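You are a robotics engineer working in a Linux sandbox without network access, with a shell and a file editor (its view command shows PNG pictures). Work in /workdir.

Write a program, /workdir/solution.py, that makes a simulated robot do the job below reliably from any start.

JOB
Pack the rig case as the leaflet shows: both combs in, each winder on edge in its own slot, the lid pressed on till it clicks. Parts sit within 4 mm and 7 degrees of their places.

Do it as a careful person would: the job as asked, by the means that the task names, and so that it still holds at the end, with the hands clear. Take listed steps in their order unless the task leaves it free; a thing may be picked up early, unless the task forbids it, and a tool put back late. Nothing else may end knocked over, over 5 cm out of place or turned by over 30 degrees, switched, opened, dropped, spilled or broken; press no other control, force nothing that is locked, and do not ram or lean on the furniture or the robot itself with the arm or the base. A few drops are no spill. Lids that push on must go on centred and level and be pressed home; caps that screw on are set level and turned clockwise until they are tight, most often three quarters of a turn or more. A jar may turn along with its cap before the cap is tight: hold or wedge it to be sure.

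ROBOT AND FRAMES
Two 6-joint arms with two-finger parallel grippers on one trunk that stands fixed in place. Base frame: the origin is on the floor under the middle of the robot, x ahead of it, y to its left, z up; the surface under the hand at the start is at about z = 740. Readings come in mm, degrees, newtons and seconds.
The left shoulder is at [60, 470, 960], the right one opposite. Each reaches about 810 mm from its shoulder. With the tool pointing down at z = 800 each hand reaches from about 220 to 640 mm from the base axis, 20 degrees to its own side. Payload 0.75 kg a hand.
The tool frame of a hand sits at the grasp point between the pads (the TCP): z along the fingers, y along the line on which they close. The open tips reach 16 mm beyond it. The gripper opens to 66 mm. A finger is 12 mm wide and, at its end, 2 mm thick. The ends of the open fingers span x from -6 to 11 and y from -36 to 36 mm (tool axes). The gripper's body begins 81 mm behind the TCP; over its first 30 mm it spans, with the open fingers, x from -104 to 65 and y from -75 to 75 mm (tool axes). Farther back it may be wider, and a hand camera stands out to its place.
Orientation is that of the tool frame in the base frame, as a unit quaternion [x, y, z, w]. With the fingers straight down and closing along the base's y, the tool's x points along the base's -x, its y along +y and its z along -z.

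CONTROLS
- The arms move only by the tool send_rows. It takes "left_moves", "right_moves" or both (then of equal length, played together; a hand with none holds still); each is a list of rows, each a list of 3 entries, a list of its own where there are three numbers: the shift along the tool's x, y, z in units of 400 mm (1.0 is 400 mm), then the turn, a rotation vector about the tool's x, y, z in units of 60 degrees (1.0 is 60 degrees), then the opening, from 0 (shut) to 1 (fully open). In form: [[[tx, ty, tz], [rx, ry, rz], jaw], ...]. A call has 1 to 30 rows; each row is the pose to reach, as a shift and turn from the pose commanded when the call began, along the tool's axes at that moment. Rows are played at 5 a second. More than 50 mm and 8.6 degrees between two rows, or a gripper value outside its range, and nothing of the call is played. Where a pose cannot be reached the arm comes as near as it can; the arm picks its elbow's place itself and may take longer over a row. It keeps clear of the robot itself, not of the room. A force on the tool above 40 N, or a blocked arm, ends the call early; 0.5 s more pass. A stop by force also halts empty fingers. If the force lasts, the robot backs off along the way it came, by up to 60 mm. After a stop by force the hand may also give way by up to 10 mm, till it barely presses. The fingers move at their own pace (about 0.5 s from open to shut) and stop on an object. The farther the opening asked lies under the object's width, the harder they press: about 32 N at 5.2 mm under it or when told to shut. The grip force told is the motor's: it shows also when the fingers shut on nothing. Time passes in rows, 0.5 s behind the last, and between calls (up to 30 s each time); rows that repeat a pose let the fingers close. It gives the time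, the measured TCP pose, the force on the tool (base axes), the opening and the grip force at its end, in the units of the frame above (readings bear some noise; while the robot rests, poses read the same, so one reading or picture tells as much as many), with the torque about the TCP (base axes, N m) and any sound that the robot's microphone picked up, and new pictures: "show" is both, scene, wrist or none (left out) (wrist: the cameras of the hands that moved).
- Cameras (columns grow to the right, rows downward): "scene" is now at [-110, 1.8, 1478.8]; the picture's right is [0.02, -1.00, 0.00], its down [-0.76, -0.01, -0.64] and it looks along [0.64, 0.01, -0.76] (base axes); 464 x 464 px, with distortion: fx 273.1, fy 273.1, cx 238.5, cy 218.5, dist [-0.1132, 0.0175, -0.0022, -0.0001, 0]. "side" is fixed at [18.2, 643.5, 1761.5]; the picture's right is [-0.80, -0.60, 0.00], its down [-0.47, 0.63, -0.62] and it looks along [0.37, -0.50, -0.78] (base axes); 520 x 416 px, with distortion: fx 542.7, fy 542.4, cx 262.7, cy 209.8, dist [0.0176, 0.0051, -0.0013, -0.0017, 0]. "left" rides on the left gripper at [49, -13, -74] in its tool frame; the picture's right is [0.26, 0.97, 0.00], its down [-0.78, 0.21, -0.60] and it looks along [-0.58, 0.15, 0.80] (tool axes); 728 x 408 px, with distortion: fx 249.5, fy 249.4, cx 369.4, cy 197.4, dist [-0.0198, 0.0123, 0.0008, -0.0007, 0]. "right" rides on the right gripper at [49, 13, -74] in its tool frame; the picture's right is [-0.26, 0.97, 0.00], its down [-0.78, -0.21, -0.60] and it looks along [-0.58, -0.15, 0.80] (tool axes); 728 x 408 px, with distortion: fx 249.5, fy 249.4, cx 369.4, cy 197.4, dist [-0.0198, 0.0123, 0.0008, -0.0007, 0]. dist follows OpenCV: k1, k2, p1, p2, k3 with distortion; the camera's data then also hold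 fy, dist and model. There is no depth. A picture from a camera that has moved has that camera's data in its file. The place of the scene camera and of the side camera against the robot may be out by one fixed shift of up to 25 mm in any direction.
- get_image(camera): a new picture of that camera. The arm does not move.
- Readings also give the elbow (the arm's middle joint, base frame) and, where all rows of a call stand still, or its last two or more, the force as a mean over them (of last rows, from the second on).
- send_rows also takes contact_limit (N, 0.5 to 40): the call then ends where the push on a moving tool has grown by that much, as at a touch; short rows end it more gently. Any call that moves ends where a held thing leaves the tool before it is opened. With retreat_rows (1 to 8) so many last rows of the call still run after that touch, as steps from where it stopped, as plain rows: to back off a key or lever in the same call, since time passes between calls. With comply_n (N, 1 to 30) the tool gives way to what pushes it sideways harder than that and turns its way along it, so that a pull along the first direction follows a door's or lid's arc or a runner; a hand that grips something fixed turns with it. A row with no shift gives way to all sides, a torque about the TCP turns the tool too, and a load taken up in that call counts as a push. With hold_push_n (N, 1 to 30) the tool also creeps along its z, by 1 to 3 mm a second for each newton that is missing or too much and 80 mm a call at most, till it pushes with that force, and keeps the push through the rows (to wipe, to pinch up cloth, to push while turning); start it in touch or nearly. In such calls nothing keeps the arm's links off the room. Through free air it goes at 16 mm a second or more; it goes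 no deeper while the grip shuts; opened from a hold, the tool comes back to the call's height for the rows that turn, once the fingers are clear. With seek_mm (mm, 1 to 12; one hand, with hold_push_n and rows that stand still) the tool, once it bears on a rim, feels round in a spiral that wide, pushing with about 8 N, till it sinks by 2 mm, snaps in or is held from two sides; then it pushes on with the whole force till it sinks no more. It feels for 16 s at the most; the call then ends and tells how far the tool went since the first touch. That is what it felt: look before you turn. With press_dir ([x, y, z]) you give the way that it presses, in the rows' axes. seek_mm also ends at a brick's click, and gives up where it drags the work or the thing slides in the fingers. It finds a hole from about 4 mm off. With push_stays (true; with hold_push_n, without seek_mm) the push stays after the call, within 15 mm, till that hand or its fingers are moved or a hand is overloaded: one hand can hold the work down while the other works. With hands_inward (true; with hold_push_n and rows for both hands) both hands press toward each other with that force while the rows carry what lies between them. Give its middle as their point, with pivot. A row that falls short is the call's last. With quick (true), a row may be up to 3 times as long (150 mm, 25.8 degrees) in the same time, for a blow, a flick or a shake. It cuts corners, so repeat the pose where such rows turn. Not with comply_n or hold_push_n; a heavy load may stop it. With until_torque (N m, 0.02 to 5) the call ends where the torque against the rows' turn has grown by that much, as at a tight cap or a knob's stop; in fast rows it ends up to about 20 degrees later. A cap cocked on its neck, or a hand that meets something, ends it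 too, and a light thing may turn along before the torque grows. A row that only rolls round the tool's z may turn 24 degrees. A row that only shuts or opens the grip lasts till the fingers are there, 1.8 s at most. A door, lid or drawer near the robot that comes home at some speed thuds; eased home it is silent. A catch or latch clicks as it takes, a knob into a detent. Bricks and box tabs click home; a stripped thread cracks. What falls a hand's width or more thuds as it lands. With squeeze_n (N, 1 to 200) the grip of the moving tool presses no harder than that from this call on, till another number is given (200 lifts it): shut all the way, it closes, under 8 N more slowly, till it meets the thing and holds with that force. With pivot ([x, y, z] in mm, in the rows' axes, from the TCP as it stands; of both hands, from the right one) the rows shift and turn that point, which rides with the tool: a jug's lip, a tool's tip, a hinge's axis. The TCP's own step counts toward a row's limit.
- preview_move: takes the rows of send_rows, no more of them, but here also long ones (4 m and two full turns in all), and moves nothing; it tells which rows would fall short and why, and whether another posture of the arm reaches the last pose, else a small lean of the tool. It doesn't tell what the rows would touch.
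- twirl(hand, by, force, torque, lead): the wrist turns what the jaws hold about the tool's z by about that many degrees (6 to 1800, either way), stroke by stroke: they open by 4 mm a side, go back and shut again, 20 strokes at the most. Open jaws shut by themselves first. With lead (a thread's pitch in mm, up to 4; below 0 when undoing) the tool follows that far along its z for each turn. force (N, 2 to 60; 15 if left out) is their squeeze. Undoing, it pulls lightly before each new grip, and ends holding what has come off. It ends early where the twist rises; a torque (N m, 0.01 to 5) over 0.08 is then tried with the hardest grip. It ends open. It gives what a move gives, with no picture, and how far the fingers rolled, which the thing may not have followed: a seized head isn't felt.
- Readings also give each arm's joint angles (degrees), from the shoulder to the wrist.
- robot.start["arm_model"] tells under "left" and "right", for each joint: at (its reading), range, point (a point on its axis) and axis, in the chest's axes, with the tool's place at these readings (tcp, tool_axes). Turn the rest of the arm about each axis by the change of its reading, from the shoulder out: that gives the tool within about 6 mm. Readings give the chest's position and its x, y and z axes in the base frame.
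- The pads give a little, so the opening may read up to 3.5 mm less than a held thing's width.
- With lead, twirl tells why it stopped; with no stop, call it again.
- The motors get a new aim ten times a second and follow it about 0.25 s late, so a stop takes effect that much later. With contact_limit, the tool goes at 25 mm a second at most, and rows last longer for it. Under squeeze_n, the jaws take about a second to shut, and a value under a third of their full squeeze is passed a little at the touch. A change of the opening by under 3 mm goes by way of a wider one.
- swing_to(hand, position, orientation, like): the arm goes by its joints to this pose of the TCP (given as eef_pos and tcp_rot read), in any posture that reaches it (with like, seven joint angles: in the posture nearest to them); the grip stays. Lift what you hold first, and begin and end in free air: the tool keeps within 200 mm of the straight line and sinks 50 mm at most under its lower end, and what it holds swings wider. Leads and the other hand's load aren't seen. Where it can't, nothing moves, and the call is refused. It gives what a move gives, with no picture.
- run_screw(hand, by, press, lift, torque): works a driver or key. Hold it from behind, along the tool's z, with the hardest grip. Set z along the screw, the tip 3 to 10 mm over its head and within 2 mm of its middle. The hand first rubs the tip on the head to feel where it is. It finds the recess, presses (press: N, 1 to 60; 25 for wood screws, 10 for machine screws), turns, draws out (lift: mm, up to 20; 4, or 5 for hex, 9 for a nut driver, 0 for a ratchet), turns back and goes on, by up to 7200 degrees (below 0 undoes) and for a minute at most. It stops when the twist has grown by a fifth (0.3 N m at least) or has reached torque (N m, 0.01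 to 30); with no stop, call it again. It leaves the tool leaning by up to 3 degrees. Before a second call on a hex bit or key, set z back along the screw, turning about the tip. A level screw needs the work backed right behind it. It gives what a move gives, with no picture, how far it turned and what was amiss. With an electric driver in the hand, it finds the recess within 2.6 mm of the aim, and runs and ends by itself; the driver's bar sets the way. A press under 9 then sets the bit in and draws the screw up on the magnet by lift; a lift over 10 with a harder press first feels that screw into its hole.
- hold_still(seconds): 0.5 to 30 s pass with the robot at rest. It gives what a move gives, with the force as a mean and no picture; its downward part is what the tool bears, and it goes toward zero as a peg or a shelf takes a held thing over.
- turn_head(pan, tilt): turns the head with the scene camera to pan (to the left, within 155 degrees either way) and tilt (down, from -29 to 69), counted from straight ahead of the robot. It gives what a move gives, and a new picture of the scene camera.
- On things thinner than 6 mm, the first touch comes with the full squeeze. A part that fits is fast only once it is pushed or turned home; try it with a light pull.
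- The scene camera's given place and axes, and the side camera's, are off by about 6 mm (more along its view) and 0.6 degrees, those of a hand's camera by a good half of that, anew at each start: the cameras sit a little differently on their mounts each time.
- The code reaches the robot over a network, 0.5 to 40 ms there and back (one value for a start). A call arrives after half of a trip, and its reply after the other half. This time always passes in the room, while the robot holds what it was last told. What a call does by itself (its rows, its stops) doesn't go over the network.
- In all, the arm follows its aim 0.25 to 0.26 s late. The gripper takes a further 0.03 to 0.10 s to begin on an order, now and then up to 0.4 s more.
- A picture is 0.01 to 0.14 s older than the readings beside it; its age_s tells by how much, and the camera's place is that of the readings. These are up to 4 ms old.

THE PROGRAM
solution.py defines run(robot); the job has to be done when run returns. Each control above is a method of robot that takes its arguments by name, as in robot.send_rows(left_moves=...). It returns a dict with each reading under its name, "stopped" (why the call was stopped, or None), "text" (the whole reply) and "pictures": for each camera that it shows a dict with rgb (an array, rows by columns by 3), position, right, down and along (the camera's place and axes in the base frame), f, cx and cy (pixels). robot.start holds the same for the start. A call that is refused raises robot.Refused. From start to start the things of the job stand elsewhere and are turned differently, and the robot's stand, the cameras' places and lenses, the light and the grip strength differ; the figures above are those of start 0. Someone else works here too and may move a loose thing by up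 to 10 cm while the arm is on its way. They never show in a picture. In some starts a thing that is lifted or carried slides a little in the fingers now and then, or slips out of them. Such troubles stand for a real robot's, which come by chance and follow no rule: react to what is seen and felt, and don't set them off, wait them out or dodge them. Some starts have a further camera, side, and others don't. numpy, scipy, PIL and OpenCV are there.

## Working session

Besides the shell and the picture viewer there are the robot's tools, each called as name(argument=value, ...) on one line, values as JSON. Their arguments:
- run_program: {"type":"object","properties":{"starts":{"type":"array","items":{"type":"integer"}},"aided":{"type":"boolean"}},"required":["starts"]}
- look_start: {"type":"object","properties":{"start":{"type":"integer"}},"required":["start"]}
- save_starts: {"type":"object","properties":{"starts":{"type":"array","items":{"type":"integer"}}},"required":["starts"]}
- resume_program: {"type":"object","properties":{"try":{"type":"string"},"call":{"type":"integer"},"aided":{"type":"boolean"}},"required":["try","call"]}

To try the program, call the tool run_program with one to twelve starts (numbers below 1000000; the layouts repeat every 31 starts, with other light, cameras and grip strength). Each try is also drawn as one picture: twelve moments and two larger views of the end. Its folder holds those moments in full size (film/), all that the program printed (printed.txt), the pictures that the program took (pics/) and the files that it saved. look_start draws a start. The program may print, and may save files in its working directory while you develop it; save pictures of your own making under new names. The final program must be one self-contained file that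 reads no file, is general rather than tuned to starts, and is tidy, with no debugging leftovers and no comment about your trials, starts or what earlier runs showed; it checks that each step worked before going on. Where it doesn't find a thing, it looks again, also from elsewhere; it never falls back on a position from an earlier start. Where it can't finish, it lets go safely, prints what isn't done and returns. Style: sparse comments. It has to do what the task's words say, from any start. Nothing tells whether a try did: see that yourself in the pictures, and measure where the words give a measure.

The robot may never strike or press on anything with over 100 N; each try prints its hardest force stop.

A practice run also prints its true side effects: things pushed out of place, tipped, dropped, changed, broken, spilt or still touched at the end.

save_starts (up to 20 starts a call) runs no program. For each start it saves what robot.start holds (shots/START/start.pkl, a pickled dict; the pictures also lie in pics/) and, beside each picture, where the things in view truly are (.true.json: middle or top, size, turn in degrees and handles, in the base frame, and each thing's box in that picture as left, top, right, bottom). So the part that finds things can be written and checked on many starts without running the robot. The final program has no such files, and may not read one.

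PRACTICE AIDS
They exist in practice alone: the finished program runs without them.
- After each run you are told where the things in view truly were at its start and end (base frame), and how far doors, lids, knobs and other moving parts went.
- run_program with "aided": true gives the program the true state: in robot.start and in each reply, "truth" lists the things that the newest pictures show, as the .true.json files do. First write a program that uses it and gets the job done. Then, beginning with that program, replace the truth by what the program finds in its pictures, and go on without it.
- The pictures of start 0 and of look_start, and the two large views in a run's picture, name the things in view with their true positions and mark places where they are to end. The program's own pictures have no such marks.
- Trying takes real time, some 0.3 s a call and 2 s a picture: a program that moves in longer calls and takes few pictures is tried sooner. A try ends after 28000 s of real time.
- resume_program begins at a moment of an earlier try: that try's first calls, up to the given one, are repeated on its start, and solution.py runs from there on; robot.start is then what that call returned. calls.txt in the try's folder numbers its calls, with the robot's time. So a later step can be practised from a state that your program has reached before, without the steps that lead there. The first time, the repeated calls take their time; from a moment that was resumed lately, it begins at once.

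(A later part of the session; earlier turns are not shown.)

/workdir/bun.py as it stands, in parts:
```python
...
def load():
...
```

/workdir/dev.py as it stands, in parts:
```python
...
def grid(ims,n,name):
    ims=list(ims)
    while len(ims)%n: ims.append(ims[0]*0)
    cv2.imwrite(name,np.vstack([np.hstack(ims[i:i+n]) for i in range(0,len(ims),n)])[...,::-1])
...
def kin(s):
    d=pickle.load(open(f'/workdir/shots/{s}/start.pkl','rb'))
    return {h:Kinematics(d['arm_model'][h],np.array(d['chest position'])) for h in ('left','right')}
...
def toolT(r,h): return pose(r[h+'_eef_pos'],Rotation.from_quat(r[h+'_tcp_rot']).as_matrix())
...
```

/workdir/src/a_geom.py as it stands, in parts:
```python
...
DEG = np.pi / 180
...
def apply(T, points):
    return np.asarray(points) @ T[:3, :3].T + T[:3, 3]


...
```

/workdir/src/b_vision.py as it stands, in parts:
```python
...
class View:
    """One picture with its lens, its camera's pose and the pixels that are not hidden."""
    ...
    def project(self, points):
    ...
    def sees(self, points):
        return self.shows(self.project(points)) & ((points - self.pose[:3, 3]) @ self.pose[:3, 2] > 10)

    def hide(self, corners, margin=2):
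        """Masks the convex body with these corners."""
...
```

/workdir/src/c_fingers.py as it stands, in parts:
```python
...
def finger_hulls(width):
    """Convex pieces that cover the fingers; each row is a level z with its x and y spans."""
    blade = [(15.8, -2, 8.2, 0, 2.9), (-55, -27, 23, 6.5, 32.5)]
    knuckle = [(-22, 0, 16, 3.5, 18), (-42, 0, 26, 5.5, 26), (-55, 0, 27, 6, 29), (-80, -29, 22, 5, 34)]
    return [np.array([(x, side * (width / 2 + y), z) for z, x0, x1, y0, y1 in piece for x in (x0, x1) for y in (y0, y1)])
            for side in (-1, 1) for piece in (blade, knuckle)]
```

View /workdir/start0/pics/000_scene.png

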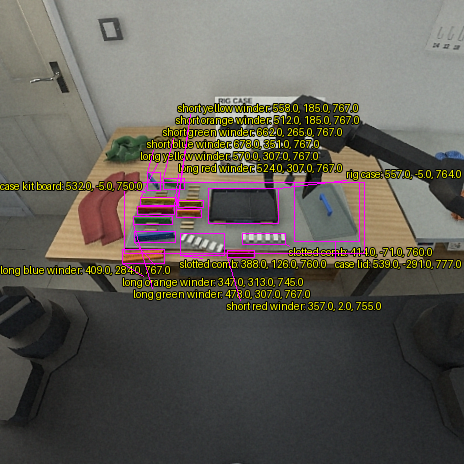

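```bash
cd /workdir && cat probe_lib.py | head -80; ls runs; ls runs/007*/ | head -30; ls v | head -80; cat tab.py; head -c 3000 tab.txt
```

```text
import pickle
def ori(yaw,pitch,roll=0):
    return rot(EZ*yaw*DEG)@np.diag([-1.,1,-1])@rot(EX*roll*DEG)@rot(EY*pitch*DEG)
LOG=[]
class PArm:
    def __init__(s,robot,h):
        s.r=robot;s.h=h;s.k=Kinematics(robot.start['arm_model'][h],np.array(robot.start['chest position']));s.jaw=1.
    def swing(s,T):
        r=s.r.swing_to(hand=s.h,position=T[:3,3].tolist(),orientation=Rotation.from_matrix(T[:3,:3]).as_quat().tolist())
        s.q=s.k.inverse(T); LOG.append(('swing',s.h,s.q,r)); return r
    def goq(s,q,tag='go',speed=1.,hold=0,**kw):
        T0=s.k.forward(s.q); n=1
        while True:
            Ts=[s.k.forward(s.q+(q-s.q)*i/n) for i in range(n+1)]
            g=np.array([gap(a,b) for a,b in zip(Ts,Ts[1:])])
            if norm(g[:,:3]).max()<40*speed and norm(g[:,3:]).max()<8*DEG*speed: break
            n+=1
        rows=[[((inv(T0)@T)[:3,3]/400).tolist(),(rotvec(inv(T0)@T)/DEG/60).tolist(),s.jaw] for T in Ts[1:]+Ts[-1:]*hold]
        r=s.r.send_rows(**{s.h+'_moves':rows},**kw); s.q=q; LOG.append((tag,s.h,q,r))
        if r['stopped']: print('STOP',r['stopped'])
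        return r
    def go(s,p,R,**kw):
        q=s.k.inverse(pose(p,R))
        if np.isnan(q).any() or q[1]>68*DEG or q[4]<12*DEG or abs(q[5])>170*DEG: print('skip',p); return
        return s.goq(q,**kw)
002_start1
004_start1
005_start5
006_start0
006_start16
006_start29
007_start0
007_start16
runs/007_start0/:
calls.txt
film
film.png
log.pkl
pics
printed.txt
solution.py

runs/007_start16/:
calls.txt
film
film.png
log.pkl
pics
printed.txt
solution.py
a.png
a0.png
a1.png
r0.png
side0.png
side1.png
side2.png
import json,glob,pickle,numpy as np
for s in range(8,34):
    T={}
    for f in glob.glob(f'shots/{s}/pics/*.true.json'):
        for t in json.load(open(f))['things']:
            if 'size' in t: T[(t['name'],tuple(t['centre']))]=t
    d=pickle.load(open(f'shots/{s}/start.pkl','rb'))
    b=[t for t in T.values() if t['name']=='rig case'][0]
    c=[t for t in T.values() if t['name']=='rig case'][0]
    l=[t for t in T.values() if t['name']=='case lid'][0]
    I=lambda v:[int(x) for x in v]
    print('==',s,'L',I(d['left_eef_pos']),'R',I(d['right_eef_pos']),'case',I(c['centre']),c['yaw'],'lid',I(l['centre']),l['yaw'],l['tilt'],len(T))
    o=[]
    for k in sorted(T):
        t=T[k]
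        if 'winder' in t['name'] or 'comb' in t['name']:
            if 'winder' in t['name'] and t['yaw']==b['yaw'] and t['tilt']==0: continue
            o.append(''.join(w[0] for w in t['name'].split()[:2])+str(I(t['centre'])).replace(' ','')+'%d'%t['yaw']+('/T%d'%t['tilt'] if t['tilt'] else ''))
    print('    ',' '.join(o))
== 0 ['scene', 'right', 'left', 'side'] [306.4, 738.5, 1070.4] [336.1, -109.4, 1044.5] [1.1, 49.9] [0.0, 0.0, 960.1] {'scene': ((464, 464), 273.1), 'right': ((408, 728), 249.5), 'left': ((408, 728), 249.5), 'side': ((416, 520), 542.7)}
    case kit board [532.0, -5.0, 750.0] [780.0, 320.0, 20.0] -90.0 0 
    case lid [539.0, -291.0, 777.0] [239.0, 153.0, 50.0] -169.0 0 
    long blue winder [409.0, 284.0, 767.0] [130.0, 10.0, 30.0] -81.0 0 
    long green winder [478.0, 307.0, 767.0] [130.0, 10.0, 30.0] -90.0 0 
    long orange winder [347.0, 313.0, 745.0] [130.0, 10.0, 30.0] 99.0 90 
    long red winder [524.0, 307.0, 767.0] [130.0, 10.0, 30.0] -90.0 0 
    long yellow winder [570.0, 307.0, 767.0] [130.0, 10.0, 30.0] -90.0 0 
    rig case [557.0, -5.0, 764.0] [239.0, 153.0, 24.0] -90.0 0 
    short blue winder [678.0, 351.0, 767.0] [83.0, 10.0, 30.0] 39.0 0 
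    short green winder [662.0, 265.0, 767.0] [83.0, 10.0, 30.0] -107.0 0 
    short orange winder [512.0, 185.0, 767.0] [83.0, 10.0, 30.0] -90.0 0 
    short red winder [357.0, 2.0, 755.0] [83.0, 10.0, 30.0] 92.0 0 
    short yellow winder [558.0, 185.0, 767.0] [83.0, 10.0, 30.0] -90.0 0 
    slotted comb [388.0, 126.0, 760.0] [30.0, 139.0, 17.0] -19.0 0 
    slotted comb [414.0, -71.0, 760.0] [30.0, 139.0, 17.0] 0.0 0 
== 1 ['scene', 'right', 'left', 'side'] [328.3, 716.0, 1041.2] [365.9, -202.7, 1018.5] [-10.6, 47.8] [-0.0, 0.0, 959.9] {'scene': ((464, 464), 248.4), 'right': ((408, 728), 249.5), 'left': ((408, 728), 249.5), 'side': ((416, 520), 537.9)}
    case kit board [482.0, -55.0, 750.0] [780.0, 320.0, 20.0] -90.0 0 
    case lid [564.0, -345.0, 777.0] [239.0, 153.0, 50.0] -79.0 0 
    long blue winder [382.0, 257.0, 767.0] [130.0, 10.0, 30.0] -90.0 0 
    long green winder [428.0, 257.0, 767.0] [130.0, 10.0, 30.0] -90.0 0 
    long orange winder [566.0, 257.0, 767.0] [130.0, 10.0, 30.0] -90.0 0 
    long red winder [474.0, 257.0, 767.0] [130.0, 10.0, 30.0] -90.0 0 
    long yellow winder [520.0, 257.0, 767.0] [130.0, 10.0, 30.0] -90.0 0 
```

```bash
cd /workdir && sed -i 's/range(8,34)/range(0,31)/' tab.py && python3 tab.py; ls runs/004_start1/pics | head -50; cat runs/004_start1/calls.txt | head -20
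```

```text
== 0 L [306, 738, 1070] R [336, -109, 1044] case [557, -5, 764] -90.0 lid [539, -291, 777] -169.0 0 15
     lb[409,284,767]-81 lo[347,313,745]99/T90 sb[678,351,767]39 sg[662,265,767]-107 sr[357,2,755]92 sc[388,126,760]-19 sc[414,-71,760]0
== 1 L [328, 716, 1041] R [365, -202, 1018] case [507, -55, 764] -90.0 lid [564, -345, 777] -79.0 0 15
     sb[627,249,767]-83 sg[617,104,767]12 so[384,123,767]-84 sc[327,-114,760]-178 sc[328,117,760]-168
== 2 L [352, 42, 999] R [408, -404, 1021] case [507, -155, 764] -90.0 lid [480, -444, 777] -21.0 0 15
     lb[344,156,767]121 sb[670,196,751]-116/T101 so[375,-170,767]103 sr[375,57,767]17 sc[311,-110,755]-178/T38 sc[630,-126,760]6
== 3 L [424, 358, 996] R [338, -99, 1003] case [507, 45, 764] -90.0 lid [439, -249, 777] -36.0 0 15
     lb[342,369,767]33 lo[653,355,765]-159/T10 sb[325,279,767]160 sg[667,106,745]-97/T90 sr[391,148,767]-91 sy[300,8,745]-100/T90 sc[334,163,760]15 sc[364,-21,760]0
== 4 L [311, 169, 1067] R [327, -133, 988] case [557, -5, 764] -90.0 lid [502, -327, 777] -161.0 0 15
     lg[384,305,767]-113 lo[719,286,763]-162/T8 sb[687,108,767]-85 sg[344,87,745]110/T90 sr[344,-140,745]-70/T90 sc[414,-71,760]0 sc[414,101,760]0
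== 5 L [315, 161, 1064] R [339, -101, 1015] case [507, -5, 764] -90.0 lid [478, -347, 777] 83.0 0 15
     lb[327,256,767]-94 sb[618,21,767]-105 so[656,279,764]-25/T14 sc[325,-143,760]-9 sc[364,101,760]0
== 6 L [348, 61, 962] R [373, -273, 990] case [507, -105, 764] -90.0 lid [452, -395, 777] 0.0 0 15
     sb[662,148,745]97/T90 sg[577,72,767]-96 sr[344,215,767]-86 sy[679,226,751]-135/T95 sc[352,-181,760]28 sc[364,39,760]-149
== 7 L [305, 180, 1080] R [272, -98, 1061] case [507, 45, 764] -90.0 lid [492, -249, 777] -177.0 0 15
     lo[641,344,767]22 sb[621,127,767]61 sg[636,233,767]57 sr[335,313,767]60 sc[346,-2,760]34 sc[442,-105,760]-91
== 8 L [443, 329, 991] R [287, -39, 1053] case [507, 45, 764] -90.0 lid [454, -281, 777] 27.0 0 14
     lg[652,250,755]93 ly[540,377,767]-86 sb[602,345,767]103 so[307,274,755]-100 sy[410,110,767]90 sc[364,-21,760]0 sc[364,151,760]0
== 9 L [336, 109, 1002] R [401, -257, 1025] case [507, -55, 764] -90.0 lid [495, -361, 777] 163.0 0 15
     lo[564,311,767]-7 ly[404,0,767]-85 sb[298,95,745]-95/T90 sg[618,235,767]140 sr[295,252,745]72/T90 sc[300,-165,748]-179 sc[629,-66,760]-9
== 10 L [355, 219, 1025] R [338, -103, 985] case [557, -5, 764] -90.0 lid [567, -338, 777] 24.0 0 15
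     lb[386,323,767]86 lo[701,172,755]-89 sb[724,294,755]99 sr[387,218,767]-15 sc[349,34,748]-176 sc[428,57,760]-167
== 11 L [278, 82, 1052] R [313, -164, 1037] case [457, -55, 764] -90.0 lid [490, -357, 777] 164.0 0 15
     lr[495,103,767]0 sb[623,275,745]-105/T90 sg[276,295,767]116 sr[243,96,745]-74/T90 sc[314,-121,760]0 sc[314,51,760]0
== 12 L [290, 8, 1047] R [335, -249, 1090] case [457, -105, 764] -90.0 lid [410, -438, 777] 21.0 0 15
     lb[297,220,767]75 lg[260,-21,755]-89 sb[578,243,767]34 sg[576,17,767]66 sc[247,-225,755]179/T90 sc[314,-171,760]0
== 13 L [445, 263, 997] R [280, -73, 1061] case [507, 45, 764] -90.0 lid [509, -259, 777] 151.0 0 15
     lb[345,339,767]-34 sg[397,146,767]91 so[624,176,767]73 sr[609,330,767]-119 sy[638,400,767]-178 sc[338,166,760]-160 sc[364,-21,760]0
== 14 L [349, 57, 984] R [354, -222, 1070] case [507, -105, 764] -90.0 lid [426, -414, 777] -164.0 0 15
     lb[348,217,767]-99 lg[445,147,767]86 sb[628,240,767]57 sg[302,107,755]-84 so[623,71,767]90 sy[519,50,767]175 sc[364,-171,760]0 sc[364,1,760]0
== 15 L [346, 73, 963] R [416, -246, 1009] case [507, -105, 764] -90.0 lid [482, -360, 777] 0.0 0 15
     sg[641,185,767]14 sr[640,-43,767]77 sy[630,256,767]-134 sc[334,-187,760]-16 sc[364,1,760]0
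== 16 L [375, 650, 1001] R [356, -216, 995] case [557, -155, 764] -90.0 lid [530, -470, 777] 24.0 0 15
     lo[657,186,767]-15 sb[662,133,767]16 so[462,68,767]-1 sr[384,129,767]-120 sy[680,-114,767]129 sc[398,-207,760]175 sc[404,-40,760]-166
== 17 L [335, 115, 1049] R [354, -221, 1042] case [507, -55, 764] -90.0 lid [469, -377, 777] -157.0 0 15
     lb[293,27,745]97/T90 sb[640,156,767]-72 so[361,161,767]-168 sr[292,252,748]-125/T103 sc[364,-121,760]0 sc[364,51,760]0
== 18 L [342, 241, 1026] R [345, -77, 1031] case [507, 45, 764] -90.0 lid [492, -291, 777] 96.0 0 15
     lg[338,309,767]-96 sb[616,368,767]62 so[492,204,767]179 sr[308,146,755]-91 sy[332,41,767]1 sc[305,-55,755]-5/T33 sc[364,151,760]0
== 19 L [352, 36, 992] R [367, -309, 1045] case [507, -155, 764] -90.0 lid [499, -488, 777] 130.0 0 15
     lo[589,169,767]-93 sg[634,169,767]-140 so[308,61,755]-80 sy[487,34,767]90 sc[364,-221,760]0 sc[364,-49,760]0
== 20 L [318, 154, 1052] R [313, -164, 1057] case [507, -55, 764] -90.0 lid [477, -339, 777] 3.0 0 15
     lr[651,253,766]151/T11 sr[313,228,755]87 sy[348,163,767]-175 sc[364,-121,760]0 sc[364,51,760]0
== 21 L [352, 33, 962] R [420, -364, 1012] case [507, -155, 764] -90.0 lid [492, -472, 777] 145.0 0 15
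     lo[606,155,767]-82 lr[345,165,767]-102 so[295,17,745]109/T90 sy[641,-137,767]-69 sc[334,-238,760]-22 sc[364,-49,760]0
== 22 L [326, 138, 1002] R [268, -108, 1074] case [507, -55, 764] -90.0 lid [454, -353, 777] 164.0 0 15
     lo[647,271,766]-32/T12 ly[546,225,767]-89 sb[341,228,767]-97 sg[620,92,767]166 sr[296,-31,745]-74/T90 sy[632,-3,767]-59 sc[372,88,760]5 sc[387,-109,760]-176
== 23 L [330, 126, 992] R [323, -145, 1055] case [507, -5, 764] -90.0 lid [446, -352, 777] 42.0 0 15
     lo[299,284,755]-85 ly[307,83,745]-90/T90 sb[628,311,767]4 sr[639,215,767]91 sy[579,369,767]30 sc[349,-87,760]147 sc[368,73,760]4
== 24 L [311, 170, 1088] R [271, -102, 1067] case [507, -55, 764] -90.0 lid [530, -297, 777] -172.0 0 15
     lb[293,248,745]103/T90 lg[432,192,767]95 sb[669,248,745]75/T90 sg[655,42,755]91 sr[293,78,755]92 sy[367,303,767]68 sc[356,100,760]-175 sc[364,-93,760]160
== 25 L [324, 142, 1038] R [279, -76, 963] case [557, -5, 764] -90.0 lid [508, -284, 777] 50.0 0 15
     lb[347,318,755]-89 lg[406,291,767]103 sb[679,104,767]-111 sg[678,303,767]-74 sc[355,-23,755]-175/T32 sc[414,101,760]0
== 26 L [353, 3, 961] R [383, -300, 1027] case [507, -155, 764] -90.0 lid [562, -425, 777] 79.0 0 15
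     lb[326,138,767]78 lg[405,159,767]80 sb[664,-182,745]86/T90 sg[630,28,767]-96 sr[300,-60,755]92 sy[649,150,766]175/T16 sc[359,-365,760]-129 sc[364,-49,760]0
== 27 L [360, 211, 1015] R [340, -97, 1027] case [557, -5, 764] -90.0 lid [529, -334, 777] -55.0 0 15
     lo[344,264,745]-83/T90 ly[641,356,767]-176 sb[689,90,767]74 sg[673,255,767]113 sr[354,66,745]89/T90 sy[581,147,767]-1 sc[400,-43,760]-120 sc[414,101,760]0
== 28 L [310, 171, 1083] R [279, -75, 1029] case [507, -5, 764] -90.0 lid [520, -329, 777] -174.0 0 15
     lo[666,238,745]94/T90 sb[587,365,767]25 sg[618,96,767]-98 so[297,200,745]-92/T90 sc[344,-88,760]-145 sc[364,101,760]0
== 29 L [311, 734, 1076] R [336, -109, 964] case [557, -5, 764] -90.0 lid [503, -319, 777] 115.0 0 15
     lb[597,329,767]-91 lo[714,337,764]-162/T8 sg[688,236,767]82 sr[376,213,767]-2 sy[659,62,767]-98 sc[394,71,760]-141 sc[400,-81,760]-24
== 30 L [326, 137, 1006] R [278, -77, 964] case [557, -5, 764] -90.0 lid [491, -330, 777] -107.0 0 15
     lb[357,352,755]92 lo[699,307,766]-26/T11 ly[613,249,767]178 sb[417,232,767]-32 sg[681,85,767]82 sr[629,173,767]91 sy[705,217,755]87 sc[404,-89,760]26 sc[414,101,760]0
000_left.json
000_left.png
000_right.json
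000_right.png
000_scene.json
000_scene.png
000_side.json
000_side.png
005_right.json
005_right.png
007_right.json
007_right.png
010_right.json
010_right.png
012_right.json
012_right.png
014_right.json
014_right.png
016_right.json
016_right.png
018_right.json
018_right.png
021_right.json
021_right.png
023_right.json
023_right.png
025_right.json
025_right.png
027_right.json
027_right.png
030_right.json
030_right.png
032_left.json
032_left.png
034_left.json
034_left.png
037_left.json
037_left.png
039_left.json
039_left.png
041_left.json
041_left.png
042_side.json
042_side.png
043_scene.json
043_scene.png
1 0.1 s preview_move
2 0.1 s preview_move
3 1.2 s send_rows
4 2.5 s swing_to
5 2.5 s get_image
6 3.4 s swing_to
7 3.5 s get_image
8 5.1 s swing_to
9 5.2 s get_image
10 6.2 s swing_to
11 6.2 s get_image
12 7.0 s swing_to
13 7.1 s get_image
14 8.7 s swing_to
15 8.7 s get_image
16 9.6 s swing_to
17 9.6 s get_image
18 11.1 s swing_to
19 11.1 s get_image
20 12.0 s swing_to
```

View /workdir/runs/004_start1/film.png

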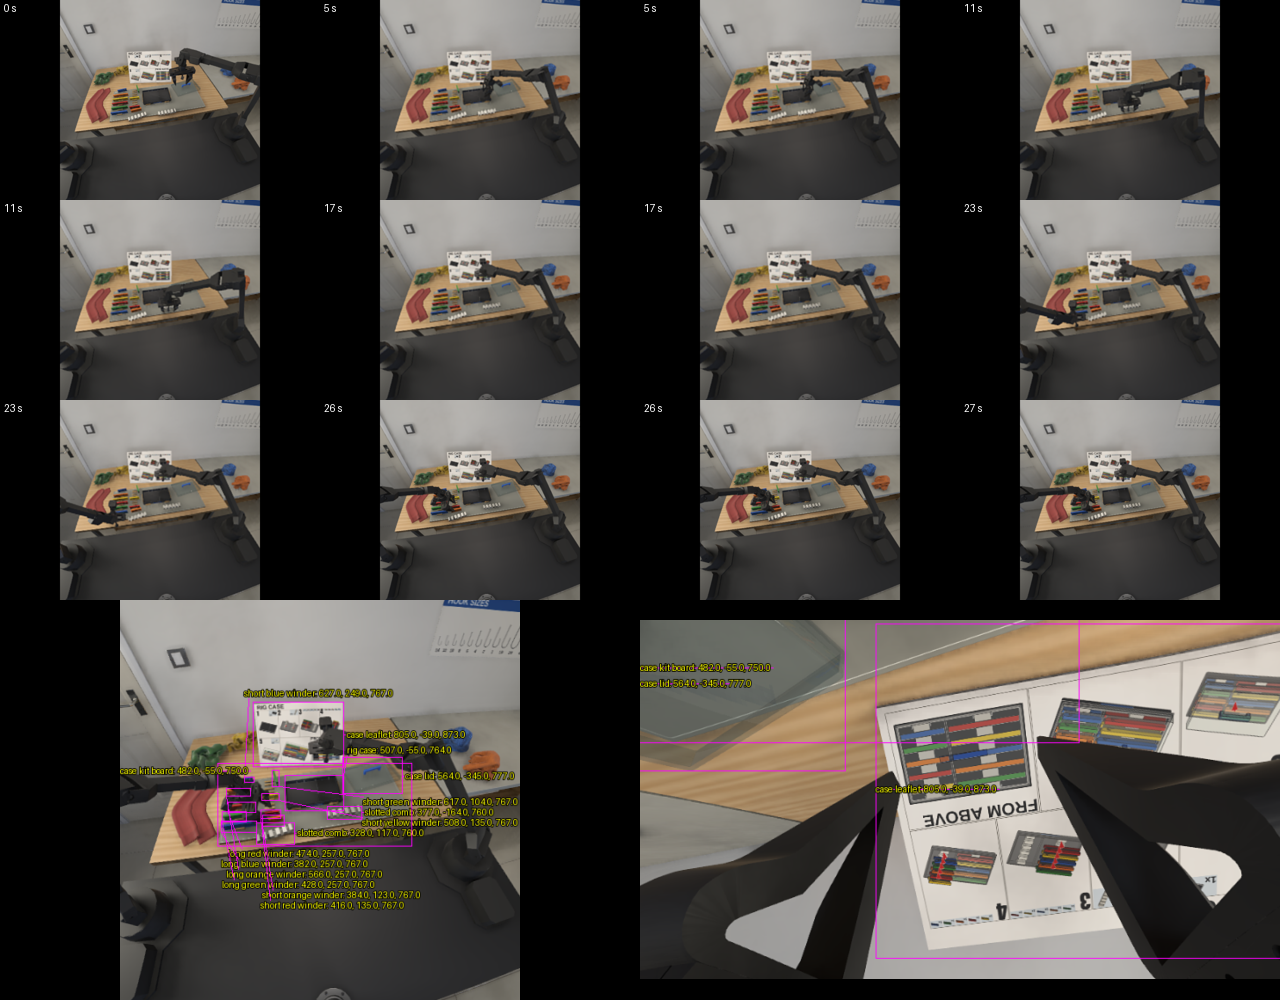

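```bash
cd /workdir && export OMP_NUM_THREADS=1 && python3 -c "
from dev import *
ims=[cv2.imread('runs/004_start1/pics/%s.png'%n)[::-1,::-1,::-1] for n in ['005_right','012_right','021_right','030_right','034_left','041_left']]
grid(ims,2,'v/a.png')
"; cat runs/004_start1/solution.py | tail -30
```

```text
        except robot.Refused as e:
            print('refused',p,e); return
        rec('swing',r,full)
        t1=time.time()
        print(h,p,'->',r[h+'_eef_pos'],np.round(Rot.from_matrix(Rot.from_quat(r[h+'_tcp_rot']).as_matrix()@R.T).as_rotvec(degrees=True),1),r[h+'_joint angles'],r[h+'_ft_force'],r['t'])
        r=robot.get_image(camera=h); rec('img',r,full)
        print('  real',round(t1-t,2),round(time.time()-t1,2))
    rec('prev',robot.preview_move(right_moves=[[[0,0,0],[0,0,0],1]]),True)
    rec('prev',robot.preview_move(right_moves=[[[-1,0,0],[0,0,0],1]]),True)
    rec('rows',robot.send_rows(right_moves=[[[0,0,0],[0,0,0],1]]*3),True)
    swing('right',[420,-100,900],ori(0,0),True)
    swing('right',[460,-120,820],ori(0,0))
    swing('right',[480,-120,850],ori(-90,20))
    swing('right',[507,-100,850],ori(-90,30))
    swing('right',[507,-100,815],ori(-90,25))
    swing('right',[330,-114,850],ori(-90,25))
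    swing('right',[330,-114,805],ori(-90,20))
    swing('right',[300,-114,830],ori(0,0))
    swing('right',[310,-114,795],ori(0,0))
    swing('right',[480,-345,860],ori(0,0))
    swing('right',[440,-345,810],ori(0,-20))
    swing('right',[600,-130,900],ori(0,-35))
    swing('left',[400,257,900],ori(0,0))
    swing('left',[340,257,810],ori(0,-15))
    swing('left',[320,257,780],ori(0,-30))
    swing('left',[340,123,830],ori(0,-15))
    swing('left',[384,130,830],ori(90,25))
    rec('img',robot.get_image(camera='side'))
    rec('img',robot.get_image(camera='scene'))
    pickle.dump(log,open('log.pkl','wb'))
```

View /workdir/v/a.png

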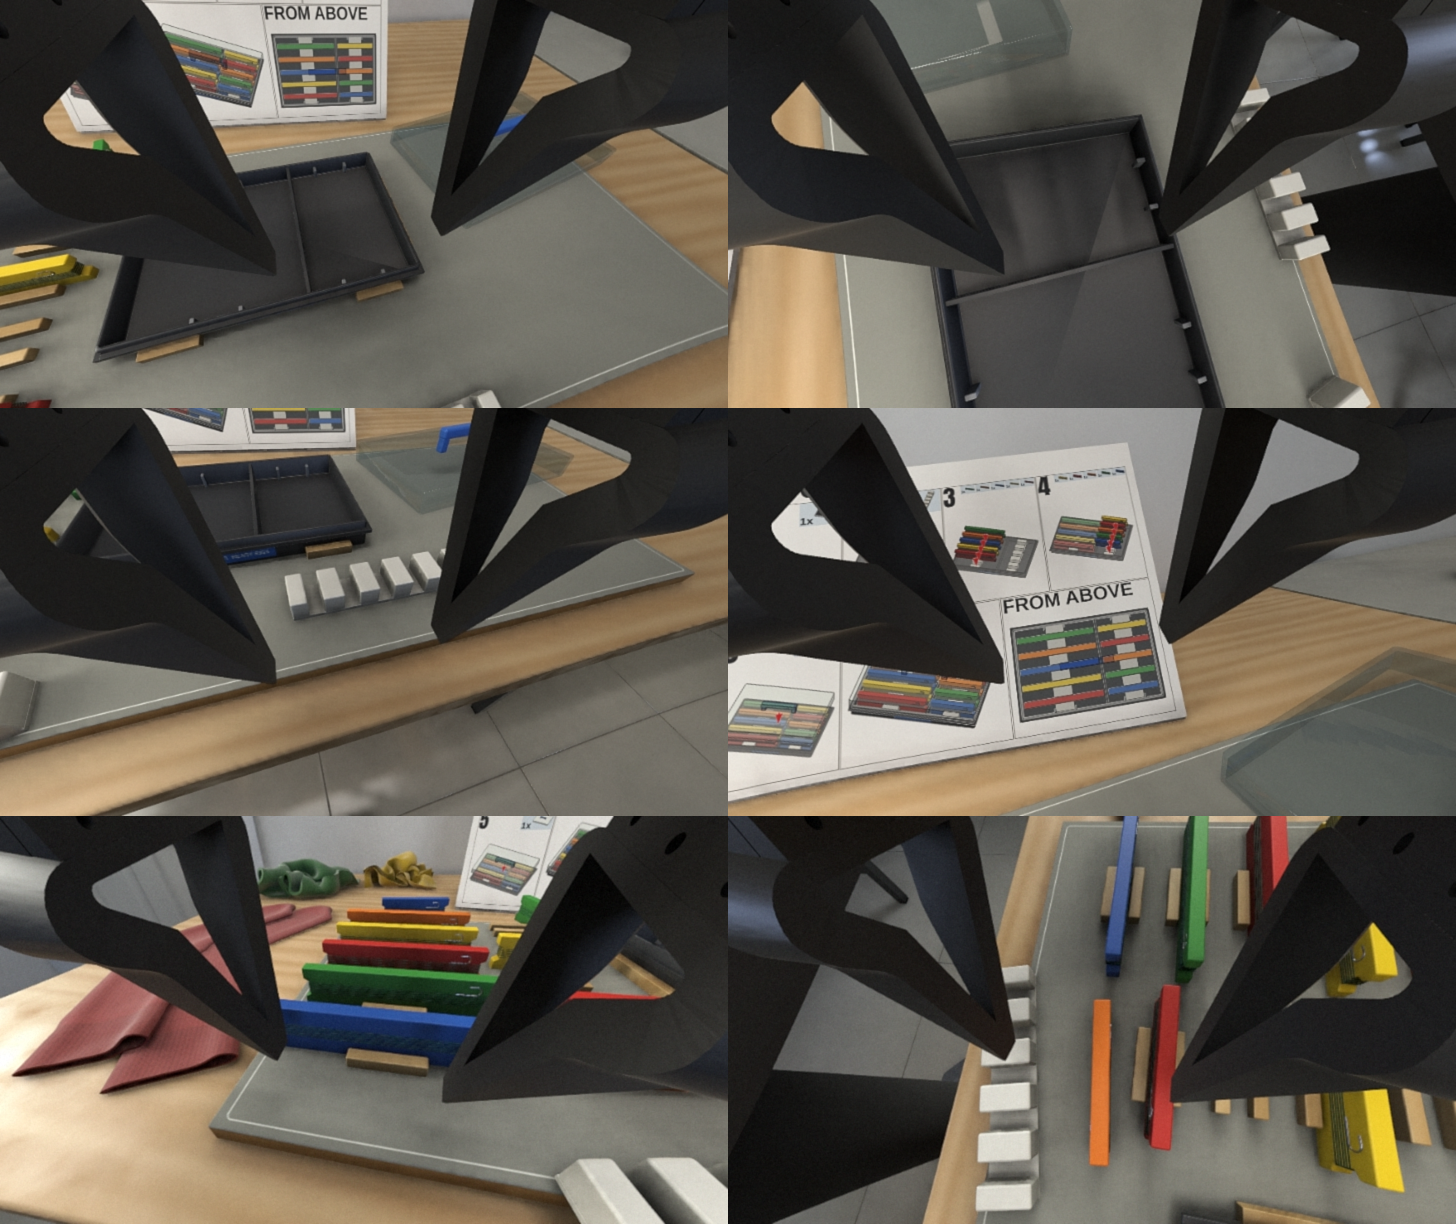

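```bash
cd /workdir && export OMP_NUM_THREADS=1 && python3 -c "
from dev import *
k=kin(0)
for h in k: print(k[h].limits/DEG, k[h].shoulder)
# wrist pictures that show the other gripper
out=[]
for s in range(34):
    d=pickle.load(open(f'shots/{s}/start.pkl','rb'))
    for h,o in (('left','right'),('right','left')):
        v=View(d['pictures'][h]); T=toolT(d,o); P=apply(T,np.array([[0,0,0],[0,0,-100.]]))
        u=v.project(P)
        if v.sees(P).all(): print(s,h,u.ravel())
ims=[]
for s in (0,1,3,8,12,16,20,29):
    d=pickle.load(open(f'shots/{s}/start.pkl','rb'))
    if 'side' not in d['pictures']: continue
    v=View(d['pictures']['side']); T=toolT(d,'right'); u=v.project(apply(T,[0,0,-80.])).astype(int)
    im=cv2.getRectSubPix((255*(v.rgb/255)**.5).astype(np.uint8),(130,130),tuple(u.tolist())); ims.append(cv2.resize(im,None,fx=3,fy=3,interpolation=cv2.INTER_CUBIC))
grid(ims,3,'v/a.png')
v=View(d['pictures']['right']); T=toolT(d,'right')
for w in (0,9,30,66):
    v=View(d['pictures']['right'])
    for hl in finger_hulls(w): v.hide(apply(T,hl))
    print(w,v.clear.mean())
"
```

```text
[[-175.  175.]
 [-104.   70.]
 [   2.  178.]
 [-175.  175.]
 [-105.  126.]
 [-175.  175.]] [ 60.  470.  960.1]
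[[-175.  175.]
 [-104.   70.]
 [   2.  178.]
 [-175.  175.]
 [-105.  126.]
 [-175.  175.]] [  60.  -470.   960.1]
0 0.5708360267183796
9 0.5495582848524025
30 0.549322613660849
66 0.6091325953458306
```

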